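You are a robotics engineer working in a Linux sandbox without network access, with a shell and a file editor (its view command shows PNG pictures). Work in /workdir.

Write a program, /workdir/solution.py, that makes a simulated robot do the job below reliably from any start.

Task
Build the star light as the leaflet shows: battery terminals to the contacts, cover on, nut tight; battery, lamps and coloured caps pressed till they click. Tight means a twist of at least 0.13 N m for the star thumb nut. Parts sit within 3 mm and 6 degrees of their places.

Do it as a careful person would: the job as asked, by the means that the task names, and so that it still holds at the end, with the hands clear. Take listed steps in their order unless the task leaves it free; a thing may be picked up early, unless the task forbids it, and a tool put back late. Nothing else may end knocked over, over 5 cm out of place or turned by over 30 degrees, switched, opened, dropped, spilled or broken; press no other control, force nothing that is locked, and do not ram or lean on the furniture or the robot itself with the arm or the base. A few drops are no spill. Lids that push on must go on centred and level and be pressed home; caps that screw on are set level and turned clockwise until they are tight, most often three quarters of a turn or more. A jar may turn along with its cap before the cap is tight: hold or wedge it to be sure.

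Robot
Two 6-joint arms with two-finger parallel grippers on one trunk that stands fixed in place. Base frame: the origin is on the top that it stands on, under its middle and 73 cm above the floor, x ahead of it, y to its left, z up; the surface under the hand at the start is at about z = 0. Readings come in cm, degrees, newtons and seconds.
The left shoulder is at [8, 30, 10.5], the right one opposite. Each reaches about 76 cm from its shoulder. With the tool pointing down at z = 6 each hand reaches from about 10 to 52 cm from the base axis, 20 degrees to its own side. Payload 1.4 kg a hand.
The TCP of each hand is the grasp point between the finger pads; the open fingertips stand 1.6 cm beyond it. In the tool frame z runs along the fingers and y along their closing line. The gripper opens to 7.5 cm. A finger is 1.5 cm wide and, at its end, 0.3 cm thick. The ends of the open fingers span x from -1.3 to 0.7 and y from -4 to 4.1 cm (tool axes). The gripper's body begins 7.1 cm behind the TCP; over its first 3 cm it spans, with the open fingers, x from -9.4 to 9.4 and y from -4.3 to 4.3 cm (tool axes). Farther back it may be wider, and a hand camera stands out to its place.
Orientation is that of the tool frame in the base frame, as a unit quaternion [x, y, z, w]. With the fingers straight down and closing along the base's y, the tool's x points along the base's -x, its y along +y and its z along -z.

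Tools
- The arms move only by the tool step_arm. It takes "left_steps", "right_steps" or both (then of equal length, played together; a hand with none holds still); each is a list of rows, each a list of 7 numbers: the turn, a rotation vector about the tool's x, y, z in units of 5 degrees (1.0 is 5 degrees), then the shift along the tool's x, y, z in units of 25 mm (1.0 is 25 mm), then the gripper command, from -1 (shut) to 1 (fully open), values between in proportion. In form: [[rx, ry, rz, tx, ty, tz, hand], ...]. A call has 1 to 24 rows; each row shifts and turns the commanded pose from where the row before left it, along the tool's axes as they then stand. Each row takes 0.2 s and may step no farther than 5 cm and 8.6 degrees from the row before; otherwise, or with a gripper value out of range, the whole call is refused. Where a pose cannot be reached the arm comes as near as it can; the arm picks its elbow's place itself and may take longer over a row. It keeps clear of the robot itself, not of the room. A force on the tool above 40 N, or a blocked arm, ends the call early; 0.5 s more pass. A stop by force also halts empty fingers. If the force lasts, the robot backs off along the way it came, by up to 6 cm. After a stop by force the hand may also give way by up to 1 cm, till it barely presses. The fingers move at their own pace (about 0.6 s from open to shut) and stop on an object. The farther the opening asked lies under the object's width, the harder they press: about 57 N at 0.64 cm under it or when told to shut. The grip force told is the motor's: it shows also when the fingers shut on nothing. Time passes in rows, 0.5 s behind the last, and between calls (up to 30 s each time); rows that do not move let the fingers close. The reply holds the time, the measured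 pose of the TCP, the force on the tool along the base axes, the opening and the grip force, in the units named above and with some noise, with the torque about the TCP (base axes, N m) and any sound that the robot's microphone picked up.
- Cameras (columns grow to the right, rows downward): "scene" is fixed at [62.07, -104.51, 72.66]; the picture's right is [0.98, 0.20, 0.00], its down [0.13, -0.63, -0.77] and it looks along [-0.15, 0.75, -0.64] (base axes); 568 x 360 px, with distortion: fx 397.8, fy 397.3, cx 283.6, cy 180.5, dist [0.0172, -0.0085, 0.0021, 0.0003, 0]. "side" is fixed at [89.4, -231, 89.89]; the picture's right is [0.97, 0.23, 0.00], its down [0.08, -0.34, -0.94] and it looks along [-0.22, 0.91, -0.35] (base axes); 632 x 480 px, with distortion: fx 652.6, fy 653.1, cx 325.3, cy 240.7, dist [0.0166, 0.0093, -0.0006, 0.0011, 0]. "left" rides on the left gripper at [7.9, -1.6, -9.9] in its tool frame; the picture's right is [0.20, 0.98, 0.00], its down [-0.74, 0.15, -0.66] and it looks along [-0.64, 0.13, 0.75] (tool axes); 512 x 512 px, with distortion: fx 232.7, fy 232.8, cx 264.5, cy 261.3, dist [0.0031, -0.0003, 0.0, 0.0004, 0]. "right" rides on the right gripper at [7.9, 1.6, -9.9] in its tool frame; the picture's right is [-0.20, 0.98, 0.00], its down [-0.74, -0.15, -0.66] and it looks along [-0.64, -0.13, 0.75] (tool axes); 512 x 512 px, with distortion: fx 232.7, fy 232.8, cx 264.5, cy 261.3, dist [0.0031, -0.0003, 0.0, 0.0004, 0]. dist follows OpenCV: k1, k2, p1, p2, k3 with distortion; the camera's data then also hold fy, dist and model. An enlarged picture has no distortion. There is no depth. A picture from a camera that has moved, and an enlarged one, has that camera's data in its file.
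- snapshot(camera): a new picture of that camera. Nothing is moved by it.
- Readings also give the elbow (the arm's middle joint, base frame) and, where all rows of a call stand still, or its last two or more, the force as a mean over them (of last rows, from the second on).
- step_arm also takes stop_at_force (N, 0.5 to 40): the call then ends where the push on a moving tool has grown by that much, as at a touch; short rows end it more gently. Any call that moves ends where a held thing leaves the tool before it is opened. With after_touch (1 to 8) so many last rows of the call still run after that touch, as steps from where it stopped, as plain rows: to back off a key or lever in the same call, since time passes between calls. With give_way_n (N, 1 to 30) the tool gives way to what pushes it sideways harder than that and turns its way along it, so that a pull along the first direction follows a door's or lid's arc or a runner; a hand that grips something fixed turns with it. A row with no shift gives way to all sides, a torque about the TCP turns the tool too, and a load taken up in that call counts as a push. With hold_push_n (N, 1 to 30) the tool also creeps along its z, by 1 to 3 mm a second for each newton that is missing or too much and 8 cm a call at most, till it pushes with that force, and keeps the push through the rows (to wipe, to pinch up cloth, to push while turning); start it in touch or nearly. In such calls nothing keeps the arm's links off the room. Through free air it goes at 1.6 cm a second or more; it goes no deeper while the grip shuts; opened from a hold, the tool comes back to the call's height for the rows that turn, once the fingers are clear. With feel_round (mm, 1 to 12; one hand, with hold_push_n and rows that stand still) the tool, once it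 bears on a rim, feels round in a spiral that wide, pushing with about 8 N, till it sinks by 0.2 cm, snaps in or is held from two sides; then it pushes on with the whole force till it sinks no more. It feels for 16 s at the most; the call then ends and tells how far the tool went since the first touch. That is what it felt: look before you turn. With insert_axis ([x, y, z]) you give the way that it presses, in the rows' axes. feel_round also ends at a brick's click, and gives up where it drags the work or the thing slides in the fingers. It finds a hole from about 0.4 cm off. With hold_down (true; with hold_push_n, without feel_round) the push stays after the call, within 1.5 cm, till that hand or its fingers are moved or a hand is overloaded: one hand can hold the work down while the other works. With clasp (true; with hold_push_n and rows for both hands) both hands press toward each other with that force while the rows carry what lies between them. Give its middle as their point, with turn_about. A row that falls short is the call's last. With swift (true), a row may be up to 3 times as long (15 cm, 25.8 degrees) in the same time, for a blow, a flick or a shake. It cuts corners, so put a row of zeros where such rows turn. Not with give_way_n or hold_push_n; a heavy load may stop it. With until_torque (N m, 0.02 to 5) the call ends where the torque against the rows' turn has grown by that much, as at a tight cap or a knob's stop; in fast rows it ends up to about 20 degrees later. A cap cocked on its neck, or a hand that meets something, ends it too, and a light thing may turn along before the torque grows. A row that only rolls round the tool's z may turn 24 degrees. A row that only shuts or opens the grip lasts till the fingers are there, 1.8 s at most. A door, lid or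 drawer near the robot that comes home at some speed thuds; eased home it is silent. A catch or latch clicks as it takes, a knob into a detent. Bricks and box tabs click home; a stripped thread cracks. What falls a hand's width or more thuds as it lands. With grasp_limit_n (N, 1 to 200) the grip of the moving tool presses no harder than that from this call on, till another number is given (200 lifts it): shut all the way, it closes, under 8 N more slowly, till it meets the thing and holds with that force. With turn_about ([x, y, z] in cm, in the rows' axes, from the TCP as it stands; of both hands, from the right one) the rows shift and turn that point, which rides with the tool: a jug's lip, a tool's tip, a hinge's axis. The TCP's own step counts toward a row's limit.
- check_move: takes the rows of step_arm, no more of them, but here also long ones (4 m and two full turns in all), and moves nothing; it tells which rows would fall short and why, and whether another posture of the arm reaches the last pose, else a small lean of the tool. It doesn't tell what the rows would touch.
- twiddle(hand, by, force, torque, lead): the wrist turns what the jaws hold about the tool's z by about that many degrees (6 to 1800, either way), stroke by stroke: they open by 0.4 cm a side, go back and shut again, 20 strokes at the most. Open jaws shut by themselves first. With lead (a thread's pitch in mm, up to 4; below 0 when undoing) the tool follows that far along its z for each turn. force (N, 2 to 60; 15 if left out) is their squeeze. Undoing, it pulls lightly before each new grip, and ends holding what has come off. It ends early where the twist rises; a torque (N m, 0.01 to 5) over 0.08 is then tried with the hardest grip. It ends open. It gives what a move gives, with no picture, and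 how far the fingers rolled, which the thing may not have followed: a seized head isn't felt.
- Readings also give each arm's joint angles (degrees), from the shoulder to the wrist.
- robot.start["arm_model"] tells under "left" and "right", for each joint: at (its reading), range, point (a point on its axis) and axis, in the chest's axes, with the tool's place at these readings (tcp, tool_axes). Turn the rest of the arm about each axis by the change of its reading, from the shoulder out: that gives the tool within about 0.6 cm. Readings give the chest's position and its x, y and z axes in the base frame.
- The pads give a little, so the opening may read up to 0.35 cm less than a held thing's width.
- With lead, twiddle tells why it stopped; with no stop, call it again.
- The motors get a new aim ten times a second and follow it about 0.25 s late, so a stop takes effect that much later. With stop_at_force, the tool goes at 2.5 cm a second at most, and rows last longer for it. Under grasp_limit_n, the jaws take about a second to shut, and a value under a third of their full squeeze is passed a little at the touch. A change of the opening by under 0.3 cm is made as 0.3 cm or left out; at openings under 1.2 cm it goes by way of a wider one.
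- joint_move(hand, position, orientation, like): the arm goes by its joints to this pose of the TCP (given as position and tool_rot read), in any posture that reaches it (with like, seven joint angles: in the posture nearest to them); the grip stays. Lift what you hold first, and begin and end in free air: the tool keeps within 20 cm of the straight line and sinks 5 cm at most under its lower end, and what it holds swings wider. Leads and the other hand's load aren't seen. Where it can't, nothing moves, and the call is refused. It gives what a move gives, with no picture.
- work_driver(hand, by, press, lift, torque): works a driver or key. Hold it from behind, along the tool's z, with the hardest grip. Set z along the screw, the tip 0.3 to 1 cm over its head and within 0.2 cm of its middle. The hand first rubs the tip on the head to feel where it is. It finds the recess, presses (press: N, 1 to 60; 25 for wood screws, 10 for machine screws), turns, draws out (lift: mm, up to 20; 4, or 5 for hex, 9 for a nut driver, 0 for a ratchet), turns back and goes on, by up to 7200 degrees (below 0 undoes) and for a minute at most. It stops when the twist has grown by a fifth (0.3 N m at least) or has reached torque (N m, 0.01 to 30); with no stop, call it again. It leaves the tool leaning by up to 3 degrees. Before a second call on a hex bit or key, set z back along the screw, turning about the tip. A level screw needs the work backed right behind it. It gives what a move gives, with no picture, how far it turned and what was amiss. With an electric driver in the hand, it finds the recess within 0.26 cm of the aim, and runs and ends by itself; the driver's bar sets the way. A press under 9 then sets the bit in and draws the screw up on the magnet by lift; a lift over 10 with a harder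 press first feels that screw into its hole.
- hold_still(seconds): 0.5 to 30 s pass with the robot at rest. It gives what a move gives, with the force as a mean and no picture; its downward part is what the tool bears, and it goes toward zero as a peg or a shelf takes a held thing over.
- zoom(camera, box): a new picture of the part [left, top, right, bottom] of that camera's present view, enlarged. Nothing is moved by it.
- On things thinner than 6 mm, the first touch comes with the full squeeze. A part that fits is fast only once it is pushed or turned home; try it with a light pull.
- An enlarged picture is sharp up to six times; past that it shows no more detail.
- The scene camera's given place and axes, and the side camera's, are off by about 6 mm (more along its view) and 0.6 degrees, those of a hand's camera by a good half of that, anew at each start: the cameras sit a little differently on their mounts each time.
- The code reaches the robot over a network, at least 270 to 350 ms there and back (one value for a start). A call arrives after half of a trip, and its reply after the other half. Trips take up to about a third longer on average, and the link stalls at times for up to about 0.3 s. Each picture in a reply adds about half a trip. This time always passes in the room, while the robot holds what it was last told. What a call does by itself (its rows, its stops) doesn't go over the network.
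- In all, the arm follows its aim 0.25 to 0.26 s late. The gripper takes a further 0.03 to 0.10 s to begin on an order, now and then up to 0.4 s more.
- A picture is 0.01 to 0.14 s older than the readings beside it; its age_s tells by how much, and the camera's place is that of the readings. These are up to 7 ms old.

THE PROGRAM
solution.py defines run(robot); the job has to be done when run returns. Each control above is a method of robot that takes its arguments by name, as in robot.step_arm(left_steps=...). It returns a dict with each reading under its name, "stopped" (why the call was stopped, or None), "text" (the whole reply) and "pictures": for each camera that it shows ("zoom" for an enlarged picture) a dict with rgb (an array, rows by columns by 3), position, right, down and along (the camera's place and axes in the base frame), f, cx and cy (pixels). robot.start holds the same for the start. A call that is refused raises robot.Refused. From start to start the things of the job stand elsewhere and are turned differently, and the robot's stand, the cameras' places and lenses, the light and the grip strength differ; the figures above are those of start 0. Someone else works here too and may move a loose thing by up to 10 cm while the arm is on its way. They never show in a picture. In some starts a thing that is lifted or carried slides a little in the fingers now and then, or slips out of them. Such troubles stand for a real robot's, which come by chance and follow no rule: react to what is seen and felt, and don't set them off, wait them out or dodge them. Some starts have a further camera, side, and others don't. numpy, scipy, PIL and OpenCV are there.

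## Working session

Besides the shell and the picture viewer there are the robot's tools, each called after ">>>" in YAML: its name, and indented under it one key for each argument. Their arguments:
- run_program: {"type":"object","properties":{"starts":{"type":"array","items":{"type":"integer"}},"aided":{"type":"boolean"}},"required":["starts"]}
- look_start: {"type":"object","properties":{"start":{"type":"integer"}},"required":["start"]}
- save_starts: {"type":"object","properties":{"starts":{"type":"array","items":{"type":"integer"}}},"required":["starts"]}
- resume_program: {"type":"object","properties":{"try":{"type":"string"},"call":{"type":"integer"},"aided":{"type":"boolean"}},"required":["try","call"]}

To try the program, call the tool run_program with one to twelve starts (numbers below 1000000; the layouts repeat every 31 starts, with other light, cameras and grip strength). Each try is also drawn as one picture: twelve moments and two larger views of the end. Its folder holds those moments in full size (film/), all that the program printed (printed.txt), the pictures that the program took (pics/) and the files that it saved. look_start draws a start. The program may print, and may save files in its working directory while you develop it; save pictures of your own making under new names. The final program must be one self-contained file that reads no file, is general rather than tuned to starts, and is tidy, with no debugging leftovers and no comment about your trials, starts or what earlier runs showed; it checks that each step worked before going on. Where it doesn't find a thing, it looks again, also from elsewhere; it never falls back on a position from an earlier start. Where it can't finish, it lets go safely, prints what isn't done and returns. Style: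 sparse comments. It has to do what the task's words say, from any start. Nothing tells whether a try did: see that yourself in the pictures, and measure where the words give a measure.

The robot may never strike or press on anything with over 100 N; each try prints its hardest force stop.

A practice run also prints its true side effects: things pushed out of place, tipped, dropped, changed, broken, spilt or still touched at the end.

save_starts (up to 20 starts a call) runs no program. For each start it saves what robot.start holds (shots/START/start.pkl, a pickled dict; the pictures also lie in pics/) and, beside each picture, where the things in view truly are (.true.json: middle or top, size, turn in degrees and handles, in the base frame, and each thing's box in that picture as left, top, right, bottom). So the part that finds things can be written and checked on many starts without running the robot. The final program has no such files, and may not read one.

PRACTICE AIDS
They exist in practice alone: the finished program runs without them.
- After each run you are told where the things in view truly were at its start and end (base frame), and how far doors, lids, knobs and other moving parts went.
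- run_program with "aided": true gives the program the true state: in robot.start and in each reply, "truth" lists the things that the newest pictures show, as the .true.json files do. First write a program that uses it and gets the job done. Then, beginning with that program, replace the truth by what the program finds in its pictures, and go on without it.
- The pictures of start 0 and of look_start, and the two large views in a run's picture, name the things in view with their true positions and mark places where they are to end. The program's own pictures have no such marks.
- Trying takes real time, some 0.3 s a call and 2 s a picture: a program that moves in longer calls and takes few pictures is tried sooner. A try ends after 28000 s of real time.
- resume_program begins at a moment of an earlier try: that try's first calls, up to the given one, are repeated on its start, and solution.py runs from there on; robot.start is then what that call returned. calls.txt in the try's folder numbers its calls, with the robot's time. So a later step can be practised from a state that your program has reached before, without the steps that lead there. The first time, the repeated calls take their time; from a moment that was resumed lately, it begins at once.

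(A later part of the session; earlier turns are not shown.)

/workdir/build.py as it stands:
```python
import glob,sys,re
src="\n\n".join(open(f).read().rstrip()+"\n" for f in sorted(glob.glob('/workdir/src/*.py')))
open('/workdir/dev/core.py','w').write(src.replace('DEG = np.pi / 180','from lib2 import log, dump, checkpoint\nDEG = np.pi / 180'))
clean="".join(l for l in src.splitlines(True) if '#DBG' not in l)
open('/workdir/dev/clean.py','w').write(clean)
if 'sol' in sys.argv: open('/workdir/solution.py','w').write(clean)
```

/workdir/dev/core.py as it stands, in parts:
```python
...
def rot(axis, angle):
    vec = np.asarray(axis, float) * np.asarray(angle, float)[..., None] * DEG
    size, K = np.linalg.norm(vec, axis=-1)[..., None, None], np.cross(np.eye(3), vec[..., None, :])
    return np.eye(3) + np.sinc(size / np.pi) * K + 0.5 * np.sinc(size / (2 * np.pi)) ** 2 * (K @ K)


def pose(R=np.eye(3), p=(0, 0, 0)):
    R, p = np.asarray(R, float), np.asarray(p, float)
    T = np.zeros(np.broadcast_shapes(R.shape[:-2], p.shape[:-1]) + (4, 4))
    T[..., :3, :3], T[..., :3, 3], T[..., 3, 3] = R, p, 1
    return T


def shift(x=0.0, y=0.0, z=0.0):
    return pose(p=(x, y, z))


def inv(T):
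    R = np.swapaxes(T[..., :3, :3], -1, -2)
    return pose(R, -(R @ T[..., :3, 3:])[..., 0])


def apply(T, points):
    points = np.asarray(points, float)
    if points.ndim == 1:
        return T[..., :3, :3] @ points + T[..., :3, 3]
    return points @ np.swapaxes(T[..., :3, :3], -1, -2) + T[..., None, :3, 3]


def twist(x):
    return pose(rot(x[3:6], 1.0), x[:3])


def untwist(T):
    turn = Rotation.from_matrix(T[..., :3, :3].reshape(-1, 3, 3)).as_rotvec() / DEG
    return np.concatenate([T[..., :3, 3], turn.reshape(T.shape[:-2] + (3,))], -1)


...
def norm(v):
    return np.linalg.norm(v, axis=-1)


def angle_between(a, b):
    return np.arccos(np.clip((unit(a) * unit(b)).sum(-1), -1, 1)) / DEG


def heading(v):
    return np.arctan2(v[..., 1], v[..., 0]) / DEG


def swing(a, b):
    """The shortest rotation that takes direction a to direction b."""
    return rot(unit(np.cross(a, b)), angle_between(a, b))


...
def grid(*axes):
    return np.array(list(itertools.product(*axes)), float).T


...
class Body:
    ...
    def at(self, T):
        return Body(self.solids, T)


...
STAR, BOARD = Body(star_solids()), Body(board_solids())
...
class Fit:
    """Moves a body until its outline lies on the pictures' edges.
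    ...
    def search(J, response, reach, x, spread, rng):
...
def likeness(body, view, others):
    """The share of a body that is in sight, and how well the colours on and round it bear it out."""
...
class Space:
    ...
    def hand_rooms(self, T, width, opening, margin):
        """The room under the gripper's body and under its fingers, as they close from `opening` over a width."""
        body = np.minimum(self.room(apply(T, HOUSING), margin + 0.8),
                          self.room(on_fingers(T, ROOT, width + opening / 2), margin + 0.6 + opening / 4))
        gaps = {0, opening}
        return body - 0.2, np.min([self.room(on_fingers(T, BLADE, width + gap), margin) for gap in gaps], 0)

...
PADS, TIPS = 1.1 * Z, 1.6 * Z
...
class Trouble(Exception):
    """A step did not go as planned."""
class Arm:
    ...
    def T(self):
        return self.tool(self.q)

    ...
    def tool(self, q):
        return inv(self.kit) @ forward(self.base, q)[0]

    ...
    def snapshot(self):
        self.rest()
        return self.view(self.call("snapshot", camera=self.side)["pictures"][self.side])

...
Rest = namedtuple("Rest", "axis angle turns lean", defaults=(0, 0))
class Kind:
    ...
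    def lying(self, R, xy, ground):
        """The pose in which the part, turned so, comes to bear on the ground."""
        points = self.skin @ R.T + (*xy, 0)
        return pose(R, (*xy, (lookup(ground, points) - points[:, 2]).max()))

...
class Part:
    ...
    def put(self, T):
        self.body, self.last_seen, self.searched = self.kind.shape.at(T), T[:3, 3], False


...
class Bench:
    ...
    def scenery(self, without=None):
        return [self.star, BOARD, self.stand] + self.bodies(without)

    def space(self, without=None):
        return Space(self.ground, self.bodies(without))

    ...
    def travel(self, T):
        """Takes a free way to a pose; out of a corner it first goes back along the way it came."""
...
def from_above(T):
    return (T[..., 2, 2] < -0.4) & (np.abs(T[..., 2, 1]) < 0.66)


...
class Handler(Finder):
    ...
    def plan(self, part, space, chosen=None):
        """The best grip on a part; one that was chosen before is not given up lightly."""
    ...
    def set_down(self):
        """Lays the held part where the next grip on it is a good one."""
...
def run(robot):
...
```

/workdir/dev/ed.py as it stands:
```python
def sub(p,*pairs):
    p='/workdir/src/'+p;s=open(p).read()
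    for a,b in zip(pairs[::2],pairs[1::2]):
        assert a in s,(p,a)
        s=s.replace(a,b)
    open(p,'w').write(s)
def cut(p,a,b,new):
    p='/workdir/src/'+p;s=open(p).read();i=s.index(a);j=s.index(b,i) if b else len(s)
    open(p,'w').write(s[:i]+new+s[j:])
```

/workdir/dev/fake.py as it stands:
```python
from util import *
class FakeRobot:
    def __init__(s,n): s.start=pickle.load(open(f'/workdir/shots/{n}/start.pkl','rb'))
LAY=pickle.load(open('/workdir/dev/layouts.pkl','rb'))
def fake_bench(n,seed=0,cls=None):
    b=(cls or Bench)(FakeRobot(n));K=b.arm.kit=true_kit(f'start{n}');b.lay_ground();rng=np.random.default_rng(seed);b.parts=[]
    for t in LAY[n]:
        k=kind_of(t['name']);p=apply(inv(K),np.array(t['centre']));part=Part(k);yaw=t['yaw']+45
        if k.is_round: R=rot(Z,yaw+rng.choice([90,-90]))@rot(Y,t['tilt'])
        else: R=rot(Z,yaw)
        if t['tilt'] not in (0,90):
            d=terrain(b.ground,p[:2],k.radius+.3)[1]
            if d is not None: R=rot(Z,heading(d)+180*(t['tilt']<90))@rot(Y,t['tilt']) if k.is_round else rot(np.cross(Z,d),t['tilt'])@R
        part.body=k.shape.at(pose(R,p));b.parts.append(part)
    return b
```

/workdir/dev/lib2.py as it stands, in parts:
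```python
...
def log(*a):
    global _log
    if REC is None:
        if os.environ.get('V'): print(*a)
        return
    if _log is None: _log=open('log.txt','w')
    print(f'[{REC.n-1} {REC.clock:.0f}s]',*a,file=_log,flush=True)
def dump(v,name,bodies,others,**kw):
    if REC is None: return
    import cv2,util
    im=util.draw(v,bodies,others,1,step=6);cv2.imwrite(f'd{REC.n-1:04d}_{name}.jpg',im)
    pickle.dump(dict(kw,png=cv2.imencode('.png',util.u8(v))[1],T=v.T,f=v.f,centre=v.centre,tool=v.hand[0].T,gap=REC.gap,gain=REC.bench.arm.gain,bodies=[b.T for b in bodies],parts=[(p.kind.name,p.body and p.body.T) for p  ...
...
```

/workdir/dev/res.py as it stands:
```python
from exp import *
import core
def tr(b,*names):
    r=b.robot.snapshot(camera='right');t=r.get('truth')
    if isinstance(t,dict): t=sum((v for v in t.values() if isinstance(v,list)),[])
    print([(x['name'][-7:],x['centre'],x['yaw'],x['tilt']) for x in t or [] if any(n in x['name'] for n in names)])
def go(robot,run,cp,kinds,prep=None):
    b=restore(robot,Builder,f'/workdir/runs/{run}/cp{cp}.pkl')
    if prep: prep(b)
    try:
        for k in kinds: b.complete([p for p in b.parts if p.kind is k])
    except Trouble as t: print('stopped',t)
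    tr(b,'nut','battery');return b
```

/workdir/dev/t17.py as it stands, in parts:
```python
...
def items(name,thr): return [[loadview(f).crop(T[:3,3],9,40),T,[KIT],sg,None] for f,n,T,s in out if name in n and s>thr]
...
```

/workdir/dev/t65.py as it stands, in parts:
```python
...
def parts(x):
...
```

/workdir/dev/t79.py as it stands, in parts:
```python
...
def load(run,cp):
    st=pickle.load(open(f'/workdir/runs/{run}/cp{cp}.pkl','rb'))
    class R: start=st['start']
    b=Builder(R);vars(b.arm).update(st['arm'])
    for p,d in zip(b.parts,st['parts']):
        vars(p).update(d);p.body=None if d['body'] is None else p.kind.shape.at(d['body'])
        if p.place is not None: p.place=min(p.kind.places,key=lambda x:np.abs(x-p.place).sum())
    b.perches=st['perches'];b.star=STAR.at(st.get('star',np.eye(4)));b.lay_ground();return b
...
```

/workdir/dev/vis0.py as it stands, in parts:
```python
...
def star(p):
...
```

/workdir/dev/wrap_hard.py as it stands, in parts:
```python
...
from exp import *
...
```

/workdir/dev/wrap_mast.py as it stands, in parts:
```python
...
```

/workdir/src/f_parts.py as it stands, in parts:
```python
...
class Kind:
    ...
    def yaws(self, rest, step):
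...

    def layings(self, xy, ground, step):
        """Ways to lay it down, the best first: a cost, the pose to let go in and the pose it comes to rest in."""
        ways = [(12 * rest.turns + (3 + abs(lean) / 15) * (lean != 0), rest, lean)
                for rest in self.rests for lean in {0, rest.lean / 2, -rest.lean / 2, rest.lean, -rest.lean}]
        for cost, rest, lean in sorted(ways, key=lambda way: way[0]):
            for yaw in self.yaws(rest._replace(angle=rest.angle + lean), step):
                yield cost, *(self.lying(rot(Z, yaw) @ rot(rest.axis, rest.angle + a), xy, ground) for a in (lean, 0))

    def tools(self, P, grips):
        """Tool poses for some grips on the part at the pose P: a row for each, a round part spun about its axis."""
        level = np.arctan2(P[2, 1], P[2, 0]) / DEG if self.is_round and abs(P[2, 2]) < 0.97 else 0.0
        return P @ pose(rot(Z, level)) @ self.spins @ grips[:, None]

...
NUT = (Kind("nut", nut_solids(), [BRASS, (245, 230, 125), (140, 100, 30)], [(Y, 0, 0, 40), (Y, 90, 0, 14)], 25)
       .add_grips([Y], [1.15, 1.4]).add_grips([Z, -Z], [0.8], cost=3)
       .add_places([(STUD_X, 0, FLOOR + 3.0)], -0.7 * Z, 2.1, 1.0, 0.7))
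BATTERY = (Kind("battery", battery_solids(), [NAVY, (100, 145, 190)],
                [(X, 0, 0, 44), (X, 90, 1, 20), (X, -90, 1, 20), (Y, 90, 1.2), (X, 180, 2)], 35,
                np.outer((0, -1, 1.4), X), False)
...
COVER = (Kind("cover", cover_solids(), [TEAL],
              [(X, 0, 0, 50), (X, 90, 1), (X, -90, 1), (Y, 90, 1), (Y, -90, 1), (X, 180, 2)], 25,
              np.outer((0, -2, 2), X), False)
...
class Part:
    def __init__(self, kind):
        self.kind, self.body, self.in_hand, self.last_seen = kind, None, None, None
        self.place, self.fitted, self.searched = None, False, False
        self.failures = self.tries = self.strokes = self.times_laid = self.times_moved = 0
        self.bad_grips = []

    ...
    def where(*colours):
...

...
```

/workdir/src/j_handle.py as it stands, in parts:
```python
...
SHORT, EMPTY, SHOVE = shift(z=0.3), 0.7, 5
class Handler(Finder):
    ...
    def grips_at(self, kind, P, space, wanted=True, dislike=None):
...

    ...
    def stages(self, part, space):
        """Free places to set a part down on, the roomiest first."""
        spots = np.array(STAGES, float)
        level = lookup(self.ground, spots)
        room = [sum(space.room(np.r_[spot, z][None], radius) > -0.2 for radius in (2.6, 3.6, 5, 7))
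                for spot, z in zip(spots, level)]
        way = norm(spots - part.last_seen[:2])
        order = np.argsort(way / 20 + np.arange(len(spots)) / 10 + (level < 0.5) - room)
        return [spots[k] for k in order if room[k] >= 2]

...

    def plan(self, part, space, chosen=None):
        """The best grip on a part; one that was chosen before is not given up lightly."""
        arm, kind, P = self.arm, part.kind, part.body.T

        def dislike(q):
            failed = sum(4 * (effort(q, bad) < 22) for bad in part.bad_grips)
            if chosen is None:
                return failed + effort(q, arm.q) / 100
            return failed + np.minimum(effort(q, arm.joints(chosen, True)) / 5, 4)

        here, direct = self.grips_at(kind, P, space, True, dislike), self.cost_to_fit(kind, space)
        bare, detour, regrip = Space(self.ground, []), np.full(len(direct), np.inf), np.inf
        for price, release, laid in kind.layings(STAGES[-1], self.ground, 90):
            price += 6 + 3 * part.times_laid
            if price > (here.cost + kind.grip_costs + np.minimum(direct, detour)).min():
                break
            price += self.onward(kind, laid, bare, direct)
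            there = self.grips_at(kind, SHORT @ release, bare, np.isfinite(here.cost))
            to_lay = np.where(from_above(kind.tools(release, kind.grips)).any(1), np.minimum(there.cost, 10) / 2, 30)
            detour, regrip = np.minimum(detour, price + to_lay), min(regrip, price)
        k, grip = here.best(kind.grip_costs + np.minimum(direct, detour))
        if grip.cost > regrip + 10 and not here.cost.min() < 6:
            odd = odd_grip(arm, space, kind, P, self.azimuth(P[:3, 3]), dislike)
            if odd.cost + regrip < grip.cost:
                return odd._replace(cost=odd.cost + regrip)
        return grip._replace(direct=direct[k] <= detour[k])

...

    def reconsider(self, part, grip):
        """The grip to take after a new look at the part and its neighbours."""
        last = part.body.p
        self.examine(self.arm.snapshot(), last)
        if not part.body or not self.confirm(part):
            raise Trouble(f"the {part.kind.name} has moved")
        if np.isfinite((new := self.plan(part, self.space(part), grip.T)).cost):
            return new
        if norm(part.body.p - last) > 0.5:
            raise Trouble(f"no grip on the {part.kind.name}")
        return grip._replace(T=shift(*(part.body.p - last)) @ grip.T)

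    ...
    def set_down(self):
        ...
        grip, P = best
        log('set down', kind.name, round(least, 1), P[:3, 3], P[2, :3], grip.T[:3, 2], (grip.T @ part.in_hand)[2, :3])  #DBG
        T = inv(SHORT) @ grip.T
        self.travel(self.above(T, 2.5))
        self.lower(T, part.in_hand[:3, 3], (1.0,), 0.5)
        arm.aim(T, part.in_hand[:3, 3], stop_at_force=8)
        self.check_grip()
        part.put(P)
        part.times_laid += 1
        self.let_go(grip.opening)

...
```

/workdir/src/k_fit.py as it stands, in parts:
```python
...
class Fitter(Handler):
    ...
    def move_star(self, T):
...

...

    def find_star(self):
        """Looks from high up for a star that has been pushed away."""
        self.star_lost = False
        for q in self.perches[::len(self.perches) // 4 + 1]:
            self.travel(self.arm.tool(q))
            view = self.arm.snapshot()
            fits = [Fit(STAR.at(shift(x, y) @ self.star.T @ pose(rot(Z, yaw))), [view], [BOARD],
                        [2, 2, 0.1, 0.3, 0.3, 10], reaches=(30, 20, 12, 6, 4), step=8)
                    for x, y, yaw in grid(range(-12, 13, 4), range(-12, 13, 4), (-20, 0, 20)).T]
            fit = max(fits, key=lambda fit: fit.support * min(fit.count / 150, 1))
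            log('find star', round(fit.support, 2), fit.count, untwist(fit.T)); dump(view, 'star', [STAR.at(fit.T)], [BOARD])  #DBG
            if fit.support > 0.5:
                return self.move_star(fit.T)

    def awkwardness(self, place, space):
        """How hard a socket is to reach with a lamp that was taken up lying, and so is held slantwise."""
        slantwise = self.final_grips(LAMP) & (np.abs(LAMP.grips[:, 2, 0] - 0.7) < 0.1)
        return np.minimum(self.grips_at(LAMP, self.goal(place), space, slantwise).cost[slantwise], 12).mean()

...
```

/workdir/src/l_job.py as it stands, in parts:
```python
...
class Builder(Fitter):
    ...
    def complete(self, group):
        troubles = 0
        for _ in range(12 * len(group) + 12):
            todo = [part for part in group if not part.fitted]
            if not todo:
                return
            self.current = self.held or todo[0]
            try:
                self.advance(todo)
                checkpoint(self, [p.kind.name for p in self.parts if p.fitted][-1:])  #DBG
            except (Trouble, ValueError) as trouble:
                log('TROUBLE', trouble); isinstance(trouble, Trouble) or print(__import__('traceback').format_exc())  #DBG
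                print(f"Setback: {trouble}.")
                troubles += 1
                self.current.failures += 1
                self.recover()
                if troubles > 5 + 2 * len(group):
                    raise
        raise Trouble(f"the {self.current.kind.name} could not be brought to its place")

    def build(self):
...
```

```bash
cd /workdir; ./L 068_start744 "DROP nut" 175 | grep -v "lower\|fingers\| dip \|CHOOSE\|CHECKP\|survey\|raised\|   or" | head -78; cat dev/t79.py | head -30
```

```text
[353 758s] DROP nut 0.0
[362 770s] STOP step_arm stopped in row 2 (right hand): the force on the tool changed by as much as was asked; the commanded pose now lies on the row's line, as far along as t
[362 770s] dipped [ 0.03 -0.09 1.71] 1.72 [-1.8 -0.5 0.5]
[363 772s] sunk [ 0.03 -0.09 1.66] 1.71 [-5. -1.8 1.8]
[363 772s] TROUBLE the nut slipped out
[369 779s] confirm lamp 0.71 0.75 [-0.15 -0.17 -0.02 -0.23 -0.53 0.06] [-33.52 2.81 1.57] [-0.96 0.29 0. ]
[370 779s] confirm lamp 0.37 0.13 [-0.08 0.06 0.09 0.23 -0.05 0. ] [-35.94 -1.66 0.86] [-1. -0. -0.01]
[371 779s] cand nut [2.28 0.88 5.49] nut 0.74 1
[375 798s] confirm nut 0.72 0.55 [ 0.2 0.01 -0.03 0.07 -0.3 0.13] [3. 0.07 5.93] [ 0.01 -0.01 1. ]
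[375 798s] plan nut 0.5 open 3.96 width 2.36 True tool z [ 0.01 -0.01 -1. ] y [-0.29 -0.96 0.01] [ 0.18 -0.12 0.02 0.02 0.12 -0.05]
[380 808s] at grip [ 0.04 -0.02 -0.09] [-0.11 -0.4 0.05] [0.7 1.6 2.1]
[381 810s] closed 2.22 2.36 21.8 [ 0.06 0.01 -0.1 ]
[382 812s] bring nut [0.58 3.64] [-0.01 0. -1. ]
[386 816s] in hand nut 0.57 0.53 [ 0.06 0.02 0.02 -0.04 0.41 0.04] at [-0.03 0.02 1.1 ]
[386 816s] or 0.61 0.61 [ 0.05 0.04 0.04 11.21 4.15 15.59]
[387 816s] TROUBLE the star was not seen
[392 828s] find star 0.63 240 [ 1.68 -4.72 0.06 0.04 0.06 -14.33]
[392 828s] bring nut [0.28 3.28] [-0.01 0.01 -1. ]
[396 846s] in hand nut 0.38 0.28 [ 0.07 0.01 0.02 0.1 0.12 -0.06] at [0.02 0.03 1.16]
[396 846s] or 0.73 0.7 [ 0.05 0.01 0.02 13.21 14.04 14. ]
[396 846s] bring nut [0.78 3.83] [-0.21 0.15 -0.97]
[400 852s] in hand nut 0.63 0.64 [ 0. -0. 0.01 0.1 0.34 -0.05] at [-0. 0.02 1.16]
[402 852s] sight 0.72 906 [ 1.74 -4.6 -0.1 -0.27 0.13 -14.18]
[407 860s] sink 0.5 [-0.07 -0.04 0.69] 0.74 [-0.4 0.2 1.7]
[408 862s] dipped [-0.07 -0.05 0.18] 0.19 [-1.1 -0.3 0.4]
[409 864s] sunk [-0.04 -0.06 -0.02] 0.01 [-4. 0.3 1.1]
[412 873s] stroke [ 1.15 -0.11 -2.26] [-0.08 0.02 0.07] 2.18 112.64093096596892
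[418 884s] sight 0.73 921 [ 1.59 -4.74 -0.09 -0.27 -0.33 -14.95]
[419 886s] regrip [-1.7 0.35 -0.36]
[420 889s] TROUBLE the nut was not gripped
[426 896s] sight 0.68 741 [ 1.45 -4.72 -0.06 -0.31 -0.1 -14.58]
[426 896s] sits nut 0.0 0.0 [0. 0. 0. 0. 0. 0.]
[427 896s] confirm nut 0.0 0.13 [0. 0. 0. 0. 0. 0.] [ 4.14 -5.41 5.5 ] [0. 0. 1.]
[427 896s] TROUBLE the nut does not sit right
[438 913s] confirm lamp 0.76 0.76 [ 0.05 -0.02 -0.03 -0.43 -0.89 -0.18] [-33.55 2.82 1.43] [-0.96 0.29 0.02]
[439 913s] cand nut [ 6.14 -4.91 1.59] nut 0.83 1
[440 932s] shove nut -4.4 (array([0.26, 0.97, 0. ]), array([-0.49, 0.41, -0.77]), array([-0.83, 0.04, 0.56]))
[443 938s] confirm nut 0.92 0.92 [ 0.08 0.06 -0.04 -0.07 0.26 0.32] [ 5.59 -6. 3.17] [-0.01 -0. 1. ]
[443 938s] shove nut -5.1 (array([0.26, 0.97, 0. ]), array([-0.27, 0.46, -0.85]), array([-0.95, 0.04, 0.32]))
[448 950s] shoved [1.57 4.85 0.02] [-4.7 0.2 0.3]
[453 957s] cand nut [ 5.98 -1.04 1.59] nut 0.8 1
[457 964s] cand battery [ 0.71 -7.86 2.29] battery 0.63 0
[458 964s] cand battery [ 1.03 -0.34 2.29] battery 0.7 0
[459 964s] confirm nut 0.44 0.45 [-0.07 0.15 -0. -0.06 0.02 -0.2 ] [ 5.96 -1.84 3.2 ] [ 0.01 -0. 1. ]
[459 964s] plan nut 0.5 open 3.96 width 2.36 True tool z [ 0.01 -0. -1. ] y [-1. 0.03 -0.01] [-0.16 0.07 0. 0.03 0.2 0.19]
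[464 1018s] at grip [-0.05 -0.1 -0.27] [-0.2 0.52 -0.1 ] [3.6 0.6 1.3]
[465 1020s] closed 2.31 2.36 21.2 [-0.01 -0. -0.23]
[466 1022s] bring nut [0.41 3.41] [ 0. -0. -1.]
[470 1027s] in hand nut 0.29 0.47 [-0.04 0.03 0.02 0.03 -0.05 -0.04] at [-0.04 0.03 0.92]
[470 1027s] or 0.29 0.47 [-0.04 0.02 0.07 -0.13 -1.88 -1.14]
[472 1027s] sight 0.68 834 [ 1.42 -4.65 -0.03 -0.3 -0.14 -14.42]
[477 1037s] sink 0.5 [-0.13 -0.05 0.68] 0.68 [-4.3 -1.3 -1.2]
[478 1038s] dipped [-0.03 -0.04 0.23] 0.29 [0.1 0.1 2.1]
[479 1040s] sunk [ 0.11 -0.03 -0.08] 0.04 [-2.1 -0.1 4.4]
[482 1052s] stroke [ 0.67 0.04 -2.22] [0.13 0.13 0.1 ] 2.31 92.58352558600502
[488 1062s] sight 0.73 917 [ 1.34 -4.7 -0.03 -0.16 -0.29 -15.05]
[489 1065s] regrip [-0.96 -0.72 -0.12]
[490 1068s] TROUBLE the nut was not gripped
[496 1074s] sight 0.67 750 [ 1.2 -4.86 -0.06 -0.45 -0.15 -15.04]
[496 1074s] sits nut 0.01 0.0 [-0. -0.03 0. -0.08 0.01 0.02]
[497 1074s] confirm nut 0.0 0.2 [0. 0. 0. 0. 0. 0.] [ 3.88 -5.57 5.5 ] [0. 0. 1.]
[497 1074s] TROUBLE the nut does not sit right
[508 1091s] confirm lamp 0.79 0.79 [ 0.08 -0.01 0. -0.16 -0.67 -0.09] [-33.54 2.83 1.4 ] [-0.96 0.28 0.02]
[509 1091s] cand nut [ 4.26 -7.38 5.49] nut 0.92 1
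[510 1113s] shove nut inf None
[510 1113s] TROUBLE no grip on the nut
[515 1119s] cand nut [ 4.4 -7.49 5.49] nut 0.9 1
[516 1141s] shove nut inf None
[516 1141s] TROUBLE no grip on the nut
from fake import *
import lib2,time
def load(run,cp):
    st=pickle.load(open(f'/workdir/runs/{run}/cp{cp}.pkl','rb'))
    class R: start=st['start']
    b=Builder(R);vars(b.arm).update(st['arm'])
    for p,d in zip(b.parts,st['parts']):
        vars(p).update(d);p.body=None if d['body'] is None else p.kind.shape.at(d['body'])
        if p.place is not None: p.place=min(p.kind.places,key=lambda x:np.abs(x-p.place).sum())
    b.perches=st['perches'];b.star=STAR.at(st.get('star',np.eye(4)));b.lay_ground();return b
if __name__=='__main__':
  for cp in (639,652,657):
    b=load('046_start237',cp);a=b.arm
    p=[p for p in b.parts if p.kind is LAMP and not p.fitted][0];P=p.body.T.copy();p.bad_grips=[]
    print(cp,apply(a.kit,p.body.p),a.kit[:3,:3]@P[:3,2])
    for dx in (-0.4,0,0.4,0.8,1.2):
      out=[]
      for dy in (-0.5,0,0.5):
        p.body=LAMP.shape.at(inv(a.kit)@shift(dx,dy)@a.kit@P);g=b.plan(p,b.space(p));out.append(g.cost)
      print(dx,np.round(out,1))
```

```bash
cd /workdir; cat src/d_space.py; sed -n '/^def likeness/,/^def /p' src/c_vision.py; sed -n '/def battery_solids/,/^def cover/p' src/b_models.py; cat dev/fake.py | head -20; cat dev/ed.py
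```

```text
# -------------------------------------------------------------- free space

CELL, CORNER, CELLS = 0.2, np.array([-70.0, -70.0]), np.array([700, 600])
# Room kept free behind the board for the leaflet and the things that stand beside it.
KEEP_OUT = Body([Solid(np.vstack([box(-5, 45, 19.5, 50, 0, 0.1), box(-5, 45, 29.5, 50, 32, 32.1)]), None, False),
                 Solid(box(-34, -17, 25, 50, 0, 14.5), None, False),
                 Solid(box(-17, -4, 25.5, 50, 0, 9.5), None, False)])
# The robot's mast and the arms' feet, in the base frame.
STAND = Body([Solid(lathe([(4.7, 0), (4.7, 3.6)]), SLATE, False),
              Solid(np.vstack([lathe([(3.3, 0), (3.3, 9)]), lathe([(2.5, 45)], (-10, 0))]), BLACK, False)]
             + [Solid(piece + (6, y, 0), BLACK, False) for y in (30, -30)
                for piece in (box(-4, 4, -10.2, 10.2, 0, 1), lathe([(5, 0), (5, 16)]))])


def stamp(heights, body):
    back = inv(body.T)
    for solid in body.solids:
        corners = (apply(body.T, solid.points)[:, :2] - CORNER) / CELL
        low, high = (np.clip(c, 0, CELLS).astype(int) for c in (corners.min(0), corners.max(0) + 2))
        xs, ys = ((np.arange(low[k], high[k]) * CELL + CORNER[k]).astype(np.float32) for k in (0, 1))
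        top, bottom = (np.full((len(xs), len(ys)), v, np.float32) for v in (np.inf, -np.inf))
        for a, b, c, d in (solid.planes @ back).astype(np.float32):
            level = -(a * xs[:, None] + b * ys + d) / (c if abs(c) > 1e-4 else 1e-4)
            top, bottom = (top, np.maximum(bottom, level)) if c < -1e-4 else (np.minimum(top, level), bottom)
        patch = heights[low[0]:high[0], low[1]:high[1]]
        patch[:] = np.where(top >= bottom, np.maximum(patch, top), patch)
    return heights


def lookup(heights, points):
    cells = np.rint((np.nan_to_num(points[..., :2]) - CORNER) / CELL).astype(int)
    return heights[np.clip(cells[..., 0], 0, CELLS[0] - 1), np.clip(cells[..., 1], 0, CELLS[1] - 1)]


def skin(points, spacing):
    """Points spread over the convex hull of some corners, the corners among them."""
    corners = np.asarray(points, float)
    cloud = [corners]
    for a, b, c in corners[ConvexHull(corners).simplices]:
        n = int(max(norm(b - a), norm(c - a), norm(c - b)) / spacing * 2) + 1
        u, v = grid(range(n + 1), range(n + 1)) / n
        cloud.append((a + u[:, None] * (b - a) + v[:, None] * (c - a))[u + v <= 1.001])
    cloud = np.vstack(cloud)
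    first = np.unique(np.rint(cloud / spacing), axis=0, return_index=True)[1]
    return np.vstack([corners, cloud[first[first >= len(corners)]]])


BLADE, ROOT = (skin(piece, spacing) for piece, spacing in zip(finger_points(1, 0), (0.45, 1.4)))
HOUSING = np.vstack([skin(piece, 1.8) for piece in (
    box(-9.5, 0.7, -4.4, 4.4, -9, -6.9), lathe([(3.4, -18), (3.4, -9)], (-4.4, 0), 8),
    apply(pose(rot(Z, 11.5) @ rot(Y, -41), (7.9, 1.6, -9.9)), box(-1.1, 1.1, -1.1, 1.1, -2.1, 0.1)),
    [*box(7, 8, 1, 2, -11, -10), *box(-2, -1, 0.5, 1.5, -16, -14)])])


def on_fingers(T, points, gap):
    """Some points of each finger, for tool poses and openings."""
    half = (np.asarray(gap) / 2)[..., None, None] * T[..., None, :3, 1]
    return np.concatenate([apply(T, points) + half, apply(T, points * (1, -1, 1)) - half], -2)


class Space:
    """A height map of all that stands on the table; the hand has to stay above it."""

    def __init__(self, ground, bodies):
        self.heights, self.layers = ground.copy(), {}
        for body in bodies:
            stamp(self.heights, body)

    def room(self, points, margin):
        """The least height of each set of points over what lies within the margin of them."""
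        size = 2 * int(round(margin / CELL)) + 1
        if size not in self.layers:
            shape = cv2.MORPH_ELLIPSE if size < 20 else cv2.MORPH_RECT
            self.layers[size] = cv2.dilate(self.heights, cv2.getStructuringElement(shape, (size, size)))
        return (points[..., 2] - lookup(self.layers[size], points)).min(-1, initial=np.inf)

    def hand_rooms(self, T, width, opening, margin):
        """The room under the gripper's body and under its fingers, as they close from `opening` over a width."""
        body = np.minimum(self.room(apply(T, HOUSING), margin + 0.8),
                          self.room(on_fingers(T, ROOT, width + opening / 2), margin + 0.6 + opening / 4))
        gaps = {0, opening}
        return body - 0.2, np.min([self.room(on_fingers(T, BLADE, width + gap), margin) for gap in gaps], 0)

    def link_room(self, joints):
        share = np.linspace(0, 1, 6)[:, None]
        forearm = joints[..., :1, :] * (1 - share) + joints[..., 1:2, :] * share
        return self.room(np.concatenate([forearm, joints[..., 2:, :]], -2), 4.4) - 4.5
def likeness(body, view, others):
    """The share of a body that is in sight, and how well the colours on and round it bear it out."""
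    corners = view.project(apply(body.T, body.points))
    low, high = corners.min(0), corners.max(0)
    pixels = low + grid(*[np.linspace(-0.2, 1.2, 30)] * 2).T * (high - low)
    rays, eye = view.rays(pixels), view.T[:3, 3]
    own, colour, depth = cast([body], eye, rays)
    _, behind, other_depth = cast(others + view.hand, eye, rays)
    shown = view.inside(pixels, 1) & ~np.isnan(behind[:, 0])
    on, off = shown & (own >= 0) & (depth < other_depth), shown & (own < 0)
    if on.sum() < 15:
        return 0.0, 0.0
    seen = np.zeros((len(pixels), 3))
    seen[shown] = tone(view.colours(pixels[shown]))
    as_ground = misfit(seen, np.nan_to_num(behind), 0.8, 1.25)
    as_body, as_main = misfit(seen, colour), misfit(seen, np.median(colour[on], axis=0), 0.7)
    agree = np.where(as_body < as_ground, np.exp(-(as_body / 0.08) ** 2), 0)[on].sum()
    spill = ((as_main < 0.6 * as_ground) & (as_main < 0.05))[off].sum()
    expected, found = ((c - c.mean(0)) @ OPPONENT.T * (1, 1, 1.5) for c in (colour[on], view.colours(pixels[on])))
    pattern = ((expected * found).mean() + 3) / ((expected ** 2).mean() + 3)
    return on.sum() / (own >= 0).sum(), agree / (on.sum() + spill) * np.clip(0.3 + 1.4 * pattern, 0.3, 1)


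def mat_colours(view):
def battery_solids():
    """The terminals point along -x."""
    block = np.vstack([box(0.11 * x - 2.0, 2.39 - 0.11 * x, 0.11 * y - 1.3, 1.3 - 0.11 * y, 0.11 * z - 0.86,
                           0.86 - 0.11 * z) for x, y, z in 1 - np.eye(3)])
    band = np.minimum(block[block[:, 2] > 0] * 1.004, (-1.05, 2, 2))
    studs = [Solid(lathe([(r, -2.39), (r, -2)], (0, y), 12)[:, ::-1], METAL) for r, y in ((0.4, 0.64), (0.3, -0.645))]
    return [Solid(block, NAVY), Solid(band, BAND)] + studs


def cover_solids():
from util import *
class FakeRobot:
    def __init__(s,n): s.start=pickle.load(open(f'/workdir/shots/{n}/start.pkl','rb'))
LAY=pickle.load(open('/workdir/dev/layouts.pkl','rb'))
def fake_bench(n,seed=0,cls=None):
    b=(cls or Bench)(FakeRobot(n));K=b.arm.kit=true_kit(f'start{n}');b.lay_ground();rng=np.random.default_rng(seed);b.parts=[]
    for t in LAY[n]:
        k=kind_of(t['name']);p=apply(inv(K),np.array(t['centre']));part=Part(k);yaw=t['yaw']+45
        if k.is_round: R=rot(Z,yaw+rng.choice([90,-90]))@rot(Y,t['tilt'])
        else: R=rot(Z,yaw)
        if t['tilt'] not in (0,90):
            d=terrain(b.ground,p[:2],k.radius+.3)[1]
            if d is not None: R=rot(Z,heading(d)+180*(t['tilt']<90))@rot(Y,t['tilt']) if k.is_round else rot(np.cross(Z,d),t['tilt'])@R
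        part.body=k.shape.at(pose(R,p));b.parts.append(part)
    return b
def sub(p,*pairs):
    p='/workdir/src/'+p;s=open(p).read()
    for a,b in zip(pairs[::2],pairs[1::2]):
        assert a in s,(p,a)
        s=s.replace(a,b)
    open(p,'w').write(s)
def cut(p,a,b,new):
    p='/workdir/src/'+p;s=open(p).read();i=s.index(a);j=s.index(b,i) if b else len(s)
    open(p,'w').write(s[:i]+new+s[j:])
```

```bash
cd /workdir; nproc; cat > dev/t99.py <<'E'
# chain test: python3 t99.py tag A|B
from t79 import *
import glob,re,sys,os
from multiprocessing import Pool
import core
core.log=lambda *a,**k:None
def surveyed():
    out={}
    for f in sorted(glob.glob('/workdir/runs/0[5-6]*/log.txt'))+sorted(glob.glob('/workdir/runs/04[3-6]*/log.txt')):
        m=re.search(r'\[(\d+) \d+s\] CHECKPOINT surveyed',open(f).read());run=f.split('/')[3]
        if m and os.path.exists(f'/workdir/runs/{run}/cp{m.group(1)}.pkl'): out.setdefault(int(run.split('start')[1])%31,(run,int(m.group(1))))
    return out
def chain(b,p,rng,noise=1):
    a=b.arm;out=[];first=None;p.times_laid=0;p.bad_grips=[];P0=p.body.T
    b.travel=b.lower=a.aim=lambda *x,**k:None;b.let_go=lambda o:None
    for n in range(7):
        g=b.plan(p,b.space(p));first=first or g
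        out.append(f'c{g.cost:.0f}/t{angle_between(g.T[:3,2],-Z):.0f}' if g.T is not None else 'none')
        if g.direct or not np.isfinite(g.cost) or g.cost>45: break
        p.in_hand=pose(p=PADS)@twist(noise*rng.normal(0,(.05,0,.08,0,.7,0)))@pose(p=-PADS)@inv(g.T)@p.body.T;b.held=p;a.reply=dict(a.reply,right_grip_width=g.width-.1);a.opening=0
        try: b.set_down()
        except Trouble as t: out.append('T');break
        finally: b.held=None
        R=p.body.T[:3,:3]
        best=min((rot(r.axis,r.angle) for r in p.kind.rests),key=lambda Q:angle_between(Q[2],R[2]) if not p.kind.is_round else abs(Q[2,2]-R[2,2]))
        if not p.kind.is_round or abs(best[2,2]-R[2,2])>0.01:
            out.append('~') if angle_between(best[2],R[2])>3 else 0
            if p.kind.is_round: R=rot(Z,heading(R[:,2]))@best
            else: R=swing(R@best[2],Z)@R
        p.put(p.kind.lying(rot(Z,noise*rng.normal(0,2))@R,p.body.p[:2]+noise*rng.normal(0,.2,2),b.ground))
        out.append(f'>{p.body.p[0]:.0f},{p.body.p[1]:.0f} {np.round(p.body.T[2,:3]).astype(int).tolist()}'.replace(', ',''))
    p.put(P0)
    return (n if g.direct else -1),first.cost,first.T,' '.join(out)
def A(x):
    lay,(run,cp)=x;b=load(run,cp);r=[]
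    for i,p in enumerate(b.parts):
        if p.body: r.append((lay,i,p.kind.name,*chain(b,p,np.random.default_rng(i),0)))
    return r
def B(x):
    i,rest,xy,seed=x;b=load('064_start720',{0:40,1:66,2:98}.get(i,236));rng=np.random.default_rng(seed);p=b.parts[i];r=p.kind.rests[rest] if isinstance(rest,int) else core.Rest(*rest)
    p.put(p.kind.lying(rot(Z,rng.uniform(0,360))@rot(r.axis,r.angle),xy,b.ground))
    return [(xy,(r.axis.argmax(),r.angle),p.kind.name,*chain(b,p,rng))]
if __name__=='__main__':
    if sys.argv[2]=='A': jobs,f=sorted(surveyed().items()),A
    else:
        W={0:[(X,90),(X,-90),(Y,90),(X,180)],1:[(X,90),(Y,90),(Y,-90),(X,180)],2:[(Y,90),(Y,180)],8:[(Y,180)]}
        jobs,f=[(i,r,xy,s) for i in W for r in W[i] for s,xy in enumerate([(-20,-6),(0,-22),(22,2),(-2,-12),(0,4.6),(-38,4),(28,-20)])],B
    with Pool(os.cpu_count()) as P: R=sum(P.map(f,jobs,1),[])
    pickle.dump(R,open(f'/tmp/chain_{sys.argv[1]}{sys.argv[2]}.pkl','wb'))
E
cd dev; export OMP_NUM_THREADS=1 OPENBLAS_NUM_THREADS=1; time python3 t99.py old B; python3 - <<'E'
import pickle,collections
R=pickle.load(open('/tmp/chain_oldB.pkl','rb'));D=collections.defaultdict(list)
for r in R: D[r[2],int(r[1][0]),r[1][1]].append(r[3])
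for k,v in D.items(): print(k,v)
E
```

```text
2
('battery', 0, 90) [1, 1, -1, 1, 1, 1, 1]
('battery', 0, -90) [1, 1, 1, 1, 1, 2, 1]
('battery', 1, 90) [1, 3, -1, 2, 1, 5, 1]
('battery', 0, 180) [-1, -1, -1, 2, -1, -1, -1]
('cover', 0, 90) [1, 1, 2, 1, 1, 1, 1]
('cover', 1, 90) [1, 1, 3, 1, 2, 1, 1]
('cover', 1, -90) [2, 1, 1, 1, 1, 2, 2]
('cover', 0, 180) [2, -1, 3, 3, 2, 2, 2]
('nut', 1, 90) [1, 1, 1, 1, 1, 1, 1]
('nut', 1, 180) [2, 2, 2, 2, 2, 2, 2]
('red cap', 1, 180) [1, 1, 1, 1, 1, 1, 1]
real	6m38.569s
user	12m36.211s
sys	0m6.076s
```

```bash
cd /workdir/dev; export OMP_NUM_THREADS=1 OPENBLAS_NUM_THREADS=1; nohup python3 t99.py old A > /tmp/oldA.txt 2>&1 & sleep 8; python3 - <<'E'
import pickle,collections
R=pickle.load(open('/tmp/chain_oldB.pkl','rb'))
for r in R:
    if r[3] not in (1,) and not (r[1][1]==180 and r[3]==2): print(r[2],r[0],int(r[1][0]),r[1][1],r[6])
E
```

```text
battery (22, 2) 0 90 c20/t22 >26,-3 [010] c39/t30 >26,-3 [010] c43/t30 >26,-3 [010] c45/t30 >26,-3 [010] c48/t30
battery (-38, 4) 0 -90 c26/t12 >-22,3 [0-10] c17/t45 >-22,3 [001] c1/t0
battery (0, -22) 1 90 c10/t50 >0,-22 [-100] c12/t50 >-0,-22 [-100] c15/t50 >-0,-22 [001] c1/t0
battery (22, 2) 1 90 c16/t26 >26,-3 [-100] c40/t45 >26,-3 [-100] c42/t30 >26,-3 [-100] c45/t30
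battery (-2, -12) 1 90 c36/t0 >-0,-21 [-100] c21/t30 >-25,-3 [001] c1/t0
battery (-38, 4) 1 90 c17/t0 >-22,3 [-100] c13/t50 >-22,3 [-100] c15/t50 >-22,3 [-100] c18/t50 >-22,3 [-100] c21/t50 >-16,-2 [001] c1/t0
battery (-20, -6) 0 180 c37/t15 >-22,3 [00-1] c40/t15 >-22,3 [00-1] c43/t15 >-22,3 [00-1] c46/t15
battery (0, -22) 0 180 c37/t15 >0,-22 [00-1] c40/t15 >-0,-22 [00-1] c43/t15 >-0,-22 [00-1] c46/t15
battery (22, 2) 0 180 c20/t25 >0,-22 [00-1] c40/t15 >-0,-22 [00-1] c43/t15 >0,-22 [00-1] c46/t15
battery (0, 4.6) 0 180 c38/t0 >-22,3 [00-1] c40/t15 >-22,3 [00-1] c43/t15 >-22,3 [00-1] c46/t15
battery (-38, 4) 0 180 c23/t10 >-22,3 [00-1] c40/t15 >-22,3 [00-1] c43/t15 >-22,3 [00-1] c46/t15
battery (28, -20) 0 180 c37/t15 >0,-22 [00-1] c40/t0 >0,-22 [00-1] c43/t0 >0,-22 [00-1] c46/t15
cover (22, 2) 0 90 c21/t34 >26,-3 [010] c21/t45 >-0,-22 [001] c1/t0
cover (22, 2) 1 90 c36/t30 >26,-3 [-100] c24/t45 >26,-3 [-100] c14/t60 >0,-22 [001] c1/t0
cover (0, 4.6) 1 90 c21/t45 >-22,3 [-100] c13/t50 >-22,3 [001] c1/t0
cover (-20, -6) 1 -90 c21/t45 >-22,3 [100] c18/t30 >-22,3 [001] c1/t0
cover (-38, 4) 1 -90 c22/t45 >-22,3 [100] c17/t30 >-22,3 [001] c1/t0
cover (28, -20) 1 -90 c34/t15 >0,-22 [100] c11/t40 >0,-22 [001] c1/t0
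cover (0, -22) 0 180 c35/t30 >-22,3 [-100] c24/t45 >-22,3 [-100] c27/t45 >-22,3 [-100] c30/t45 >-22,3 [-100] c33/t45 >-22,3 [-100] c36/t45 >-22,3 [-100] c39/t45 >-22,3 [-100]
cover (22, 2) 0 180 c21/t26 >26,-3 [00-1] c40/t45 >-0,-22 [-100] c18/t30 >-22,3 [001] c1/t0
cover (-2, -12) 0 180 c24/t17 >-0,-21 [00-1] c39/t45 >-0,-22 [-100] c18/t30 >-22,3 [001] c1/t0
```

```bash
cd /workdir; python3 - <<'E'
import sys; sys.path.insert(0,'/workdir/dev')
from ed import *
cut('f_parts.py','        ways = [(12 * rest.turns','    def tools(self',
'''        leans = [(Y, 0), *itertools.product([Y] if self.is_round else [X, Y], (0.5, -0.5, 1, -1))]
        ways = [(12 * rest.turns + (3 + abs(share) * rest.lean / 15) * (share != 0), rest, axis, share * rest.lean)
                for rest in self.rests for axis, share in leans if rest.lean or not share]
        for cost, rest, axis, lean in sorted(ways, key=lambda way: way[0]):
            for yaw in self.yaws(rest._replace(angle=rest.angle + lean), step):
                turns = rot(Z, yaw) @ rot(axis, np.array([lean, 0])) @ rot(rest.axis, rest.angle)
                yield cost, *(self.lying(R, xy, ground) for R in turns)

''')
sub('f_parts.py','(Y, 90, 1.2), (X, 180, 2)]','(Y, 90, 1.2, 10), (X, 180, 2)]',
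'(Y, 90, 1), (Y, -90, 1), (X, 180, 2)]','(Y, 90, 1, 8), (Y, -90, 1, 8), (X, 180, 2)]',
'''        self.failures = self.tries = self.strokes = self.times_laid = self.times_moved = 0
        self.bad_grips = []''','''        self.failures = self.tries = self.strokes = self.times_moved = 0
        self.bad_grips, self.laid_at = [], []''')
sub('j_handle.py','''        order = np.argsort(way / 20 + np.arange(len(spots)) / 10 + (level < 0.5) - room)''',
'''        used = sum(norm(spots - spot) < 1 for spot in part.laid_at)
        order = np.argsort(way / 20 + np.arange(len(spots)) / 10 + (level < 0.5) + used ** 2 - room)''',
'part.times_laid += 1','part.laid_at.append(P[:2, 3])',
'3 * part.times_laid','3 * len(part.laid_at)',
'''            there = self.grips_at(kind, SHORT @ release, bare, np.isfinite(here.cost))
            to_lay = np.where(from_above(kind.tools(release, kind.grips)).any(1), np.minimum(there.cost, 10) / 2, 30)
''','''            to_lay = self.cost_to_lay(kind, SHORT @ release, bare, np.isfinite(here.cost))
''',
'''        if grip.cost > regrip + 10 and not here.cost.min() < 6:
            odd''','''        if here.cost.min() < 6:
            grip = grip._replace(cost=min(grip.cost, 30))
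        elif grip.cost > regrip + 10:
            odd''',
'''    def plan(self, part''','''    def cost_to_lay(self, kind, P, space, wanted):
        """For each grip, about what it costs to let go at the pose P. Elsewhere the arm's reach may be better."""
        T = kind.tools(P, kind.grips)
        free = from_above(T) & wanted[:, None]
        free[free] = np.minimum(*space.hand_rooms(T[free], kind.widths[free.nonzero()[0]], 0.45, 0)) > 0.2
        return np.where(free.any(1), np.minimum(self.grips_at(kind, P, space, free.any(1)).cost, 10) / 2, 45)

    def plan(self, part''',
'''            raise Trouble(f"the {part.kind.name} has moved")
''','''            raise Trouble(f"the {part.kind.name} has moved")
        if part.kind is NUT and norm((inv(self.star.T @ NUT.places[0]) @ part.body.T)[:3, 3] / (1, 1, 2)) < 0.6:
            part.place = NUT.places[0]
            part.put(self.star.T @ part.place)
            raise Trouble("the nut has fallen onto the stud, whose thread may hold it")
''')
cut('l_job.py','        troubles = 0\n','            try:\n                self.advance','''        troubles = steps = 0
        while todo := [part for part in group if not part.fitted]:
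            self.current, steps = self.held or todo[0], steps + 1
            if steps > 30 + 12 * len(group):
                raise Trouble(f"the {self.current.kind.name} could not be brought to its place")
''')
sub('l_job.py','''                if troubles > 5 + 2 * len(group):
                    raise
        raise Trouble(f"the {self.current.kind.name} could not be brought to its place")
''','''                if troubles > 8 + 2 * len(group):
                    raise
''')
cut('k_fit.py','    def find_star(self):','    def awkwardness','''    def match(self, T, view):
        """How well a picture bears out that the star, with the parts on it, stands at the pose T."""
        self.move_star(T)
        fit = Fit(self.star, [view], self.scenery()[1:], [0.2, 0.2, 0.1, 0.3, 0.3, 1], reaches=(6, 4), step=4)
        return fit.support + sum(likeness(part.body, view, self.scenery(part))[1] for part in self.parts if part.fitted)

    def find_star(self):
        """Looks from high up for a star that has been pushed away; only what is on it tells its points apart."""
        self.star_lost = False
        for q in self.perches[::len(self.perches) // 4 + 1]:
            self.travel(self.arm.tool(q))
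            view = self.arm.snapshot()
            fits = [Fit(STAR.at(shift(x, y) @ self.star.T @ pose(rot(Z, yaw))), [view], [BOARD],
                        [2, 2, 0.1, 0.3, 0.3, 10], reaches=(30, 20, 12, 6, 4), step=8)
                    for x, y, yaw in grid(range(-12, 13, 4), range(-12, 13, 4), (-24, 0, 24)).T]
            fit = max(fits, key=lambda fit: fit.support * min(fit.count / 150, 1))
            log('find star', round(fit.support, 2), fit.count, untwist(fit.T)); dump(view, 'star', [STAR.at(fit.T)], [BOARD])  #DBG
            if fit.support > 0.5:
                log('  turns', np.array([self.match(T, view) for T in fit.T @ pose(rot(Z, 72 * np.arange(5)))]))  #DBG
                turned = fit.T @ pose(rot(Z, 72 * np.arange(5)))
                return self.move_star(max(turned, key=lambda T: self.match(T, view)))

''')
E
grep -n "times_laid" src/*.py dev/wrap*.py dev/t99.py; sed -i 's/p.times_laid=0;/p.times_laid=0;p.laid_at=[];/' dev/t99.py; sed -i 's/p.times_laid/len(p.laid_at)/g' dev/wrap_hard.py dev/wrap_mast.py; python3 build.py; cat /tmp/oldA.txt; ls /tmp/chain*
```

```text
dev/wrap_hard.py:14:                if p.times_laid: break
dev/wrap_hard.py:17:        print('lamp',round(c[k],1),'laid',p.times_laid,'troubles',n,'time',round(b.robot.clock-t))
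dev/wrap_mast.py:12:            if p.times_laid: break
dev/wrap_mast.py:15:    print('lamp',x,round(c,1),'laid',p.times_laid,'troubles',n,'time',round(b.robot.clock-t))
dev/t99.py:14:    a=b.arm;out=[];first=None;p.times_laid=0;p.bad_grips=[];P0=p.body.T
/tmp/chain_oldB.pkl
```

```bash
cd /workdir; python3 - <<'E'
import sys; sys.path.insert(0,'/workdir/dev')
from ed import *
cut('j_handle.py','        if part.kind is NUT and norm(','        if np.isfinite((new','''        if part.kind is NUT and self.on_stud(part.body):
            part.place = NUT.places[0]
            part.put(self.star.T @ part.place)
            raise Trouble("the nut has fallen onto the stud, whose thread may hold it")
''')
sub('j_handle.py','''    def reconsider(self''','''    def on_stud(self, body):
        off = body.p - apply(self.star.T, NUT.places[0][:3, 3])
        return norm(off[:2]) < 0.6 and abs(off[2]) < 0.8 and abs(body.T[2, 2]) > 0.98

    def reconsider(self''')
E
python3 build.py; grep -n "CHECKP\|DROP" runs/068_start744/log.txt | cut -c1-70 | tail -14; cat > solution.py <<'E'
import sys; sys.path.insert(0,'/workdir/dev')
from res import *
def run(robot): go(robot,'068_start744',371,[NUT])
E
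ls runs/068_start744/cp3*
```

```text
231:[294 675s] CHECKPOINT ['battery']
242:[307 694s] CHECKPOINT ['battery']
260:[329 720s] CHECKPOINT ['cover']
272:[343 743s] CHECKPOINT ['cover']
277:[353 758s] DROP nut 0.0
294:[371 779s] CHECKPOINT ['cover']
303:[382 812s] CHECKPOINT ['cover']
309:[392 828s] CHECKPOINT ['cover']
336:[439 913s] CHECKPOINT ['cover']
345:[449 952s] CHECKPOINT ['cover']
348:[453 957s] CHECKPOINT ['cover']
359:[466 1022s] CHECKPOINT ['cover']
384:[509 1091s] CHECKPOINT ['cover']
390:[515 1119s] CHECKPOINT ['cover']
runs/068_start744/cp307.pkl
runs/068_start744/cp329.pkl
runs/068_start744/cp343.pkl
runs/068_start744/cp371.pkl
runs/068_start744/cp382.pkl
runs/068_start744/cp392.pkl
```

>>> resume_program:
  try: "068_start744"
  call: 371
  aided: true

```text
start 744: the program ran to its end; ended at 1076 s after 135 calls; force stops 0; side effects: none; picture: runs/069_start744/film.png
truly, at the start (base frame, cm): star battery cover middle [17.3, -11.6, 2.1], turned -49.0 degrees; block battery middle [11.7, -1.4, 1.8], turned 172.0 degrees; star thumb nut middle [27.4, 8.8, 1.6], turned 165.0 degrees; push-in lamp middle [25.6, 4.4, 1.7], turned -118.0 degrees; red lamp cap middle [60.3, -46.2, 2.8], turned -68.0 degrees; push-in lamp middle [20.9, 7.4, 1.7], turned -173.0 degrees; green lamp cap middle [72.0, -33.8, 2.8], turned 165.0 degrees; push-in lamp middle [15.9, 6.1, 0.8], turned -105.0 degrees; yellow lamp cap middle [62.6, -58.0, 1.9], turned 76.0 degrees; push-in lamp middle [21.9, 2.8, 1.7], turned -26.0 degrees; blue lamp cap middle [48.4, -44.5, 2.8], turned 5.0 degrees; push-in lamp middle [40.8, 7.4, 1.7], turned 104.0 degrees; pink lamp cap middle [64.6, -35.6, 2.8], turned 45.0 degrees; kraft party bag middle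 [46.0, 20.4, 6.0]; favour jar lid middle [57.6, 8.1, 8.1], turned 135.0 degrees; favour jar middle [57.6, 8.1, 4.3], turned 135.0 degrees
truly, at the end (base frame, cm): star battery cover middle [42.6, -18.2, 3.6], turned -45.0 degrees; block battery middle [42.0, -17.6, 3.4], turned -45.0 degrees; star thumb nut middle [44.6, -20.2, 5.5], turned -124.0 degrees; push-in lamp middle [25.6, 4.4, 1.7], turned -118.0 degrees; red lamp cap middle [60.4, -46.2, 2.8], turned -68.0 degrees; push-in lamp middle [20.9, 7.4, 1.7], turned -173.0 degrees; green lamp cap middle [72.0, -33.8, 2.8], turned 165.0 degrees; push-in lamp middle [15.9, 6.1, 0.8], turned -105.0 degrees; yellow lamp cap middle [62.6, -58.0, 1.9], turned 76.0 degrees; push-in lamp middle [18.9, -2.1, 1.7], turned -38.0 degrees; blue lamp cap middle [48.5, -44.5, 2.8], turned 5.0 degrees; push-in lamp middle [40.8, 7.4, 1.7], turned 104.0 degrees; pink lamp cap middle [64.6, -35.6, 2.8], turned 45.0 degrees; star light case middle [43.7, -17.2, 3.3], turned -45.0 degrees; star light kit board middle [43.4, -17.5, 1.1], turned -45.0 degrees; favour box middle [10.5, 58.2, 3.3], turned 50.0 degrees
Setback: the nut has fallen onto the stud, whose thread may hold it.
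[('y cover', [42.6, -18.2, 3.6], -45.0, 0), ('battery', [42.0, -17.6, 3.4], -45.0, 0), ('umb nut', [44.6, -20.2, 5.5], -124.0, 0)]
```

```bash
cd /workdir; grep -c "  stroke" runs/069_start744/log.txt; sed -i 's/371/382/' solution.py; ls /tmp/chain*
```

```text
11
/tmp/chain_oldA.pkl
/tmp/chain_oldB.pkl
```

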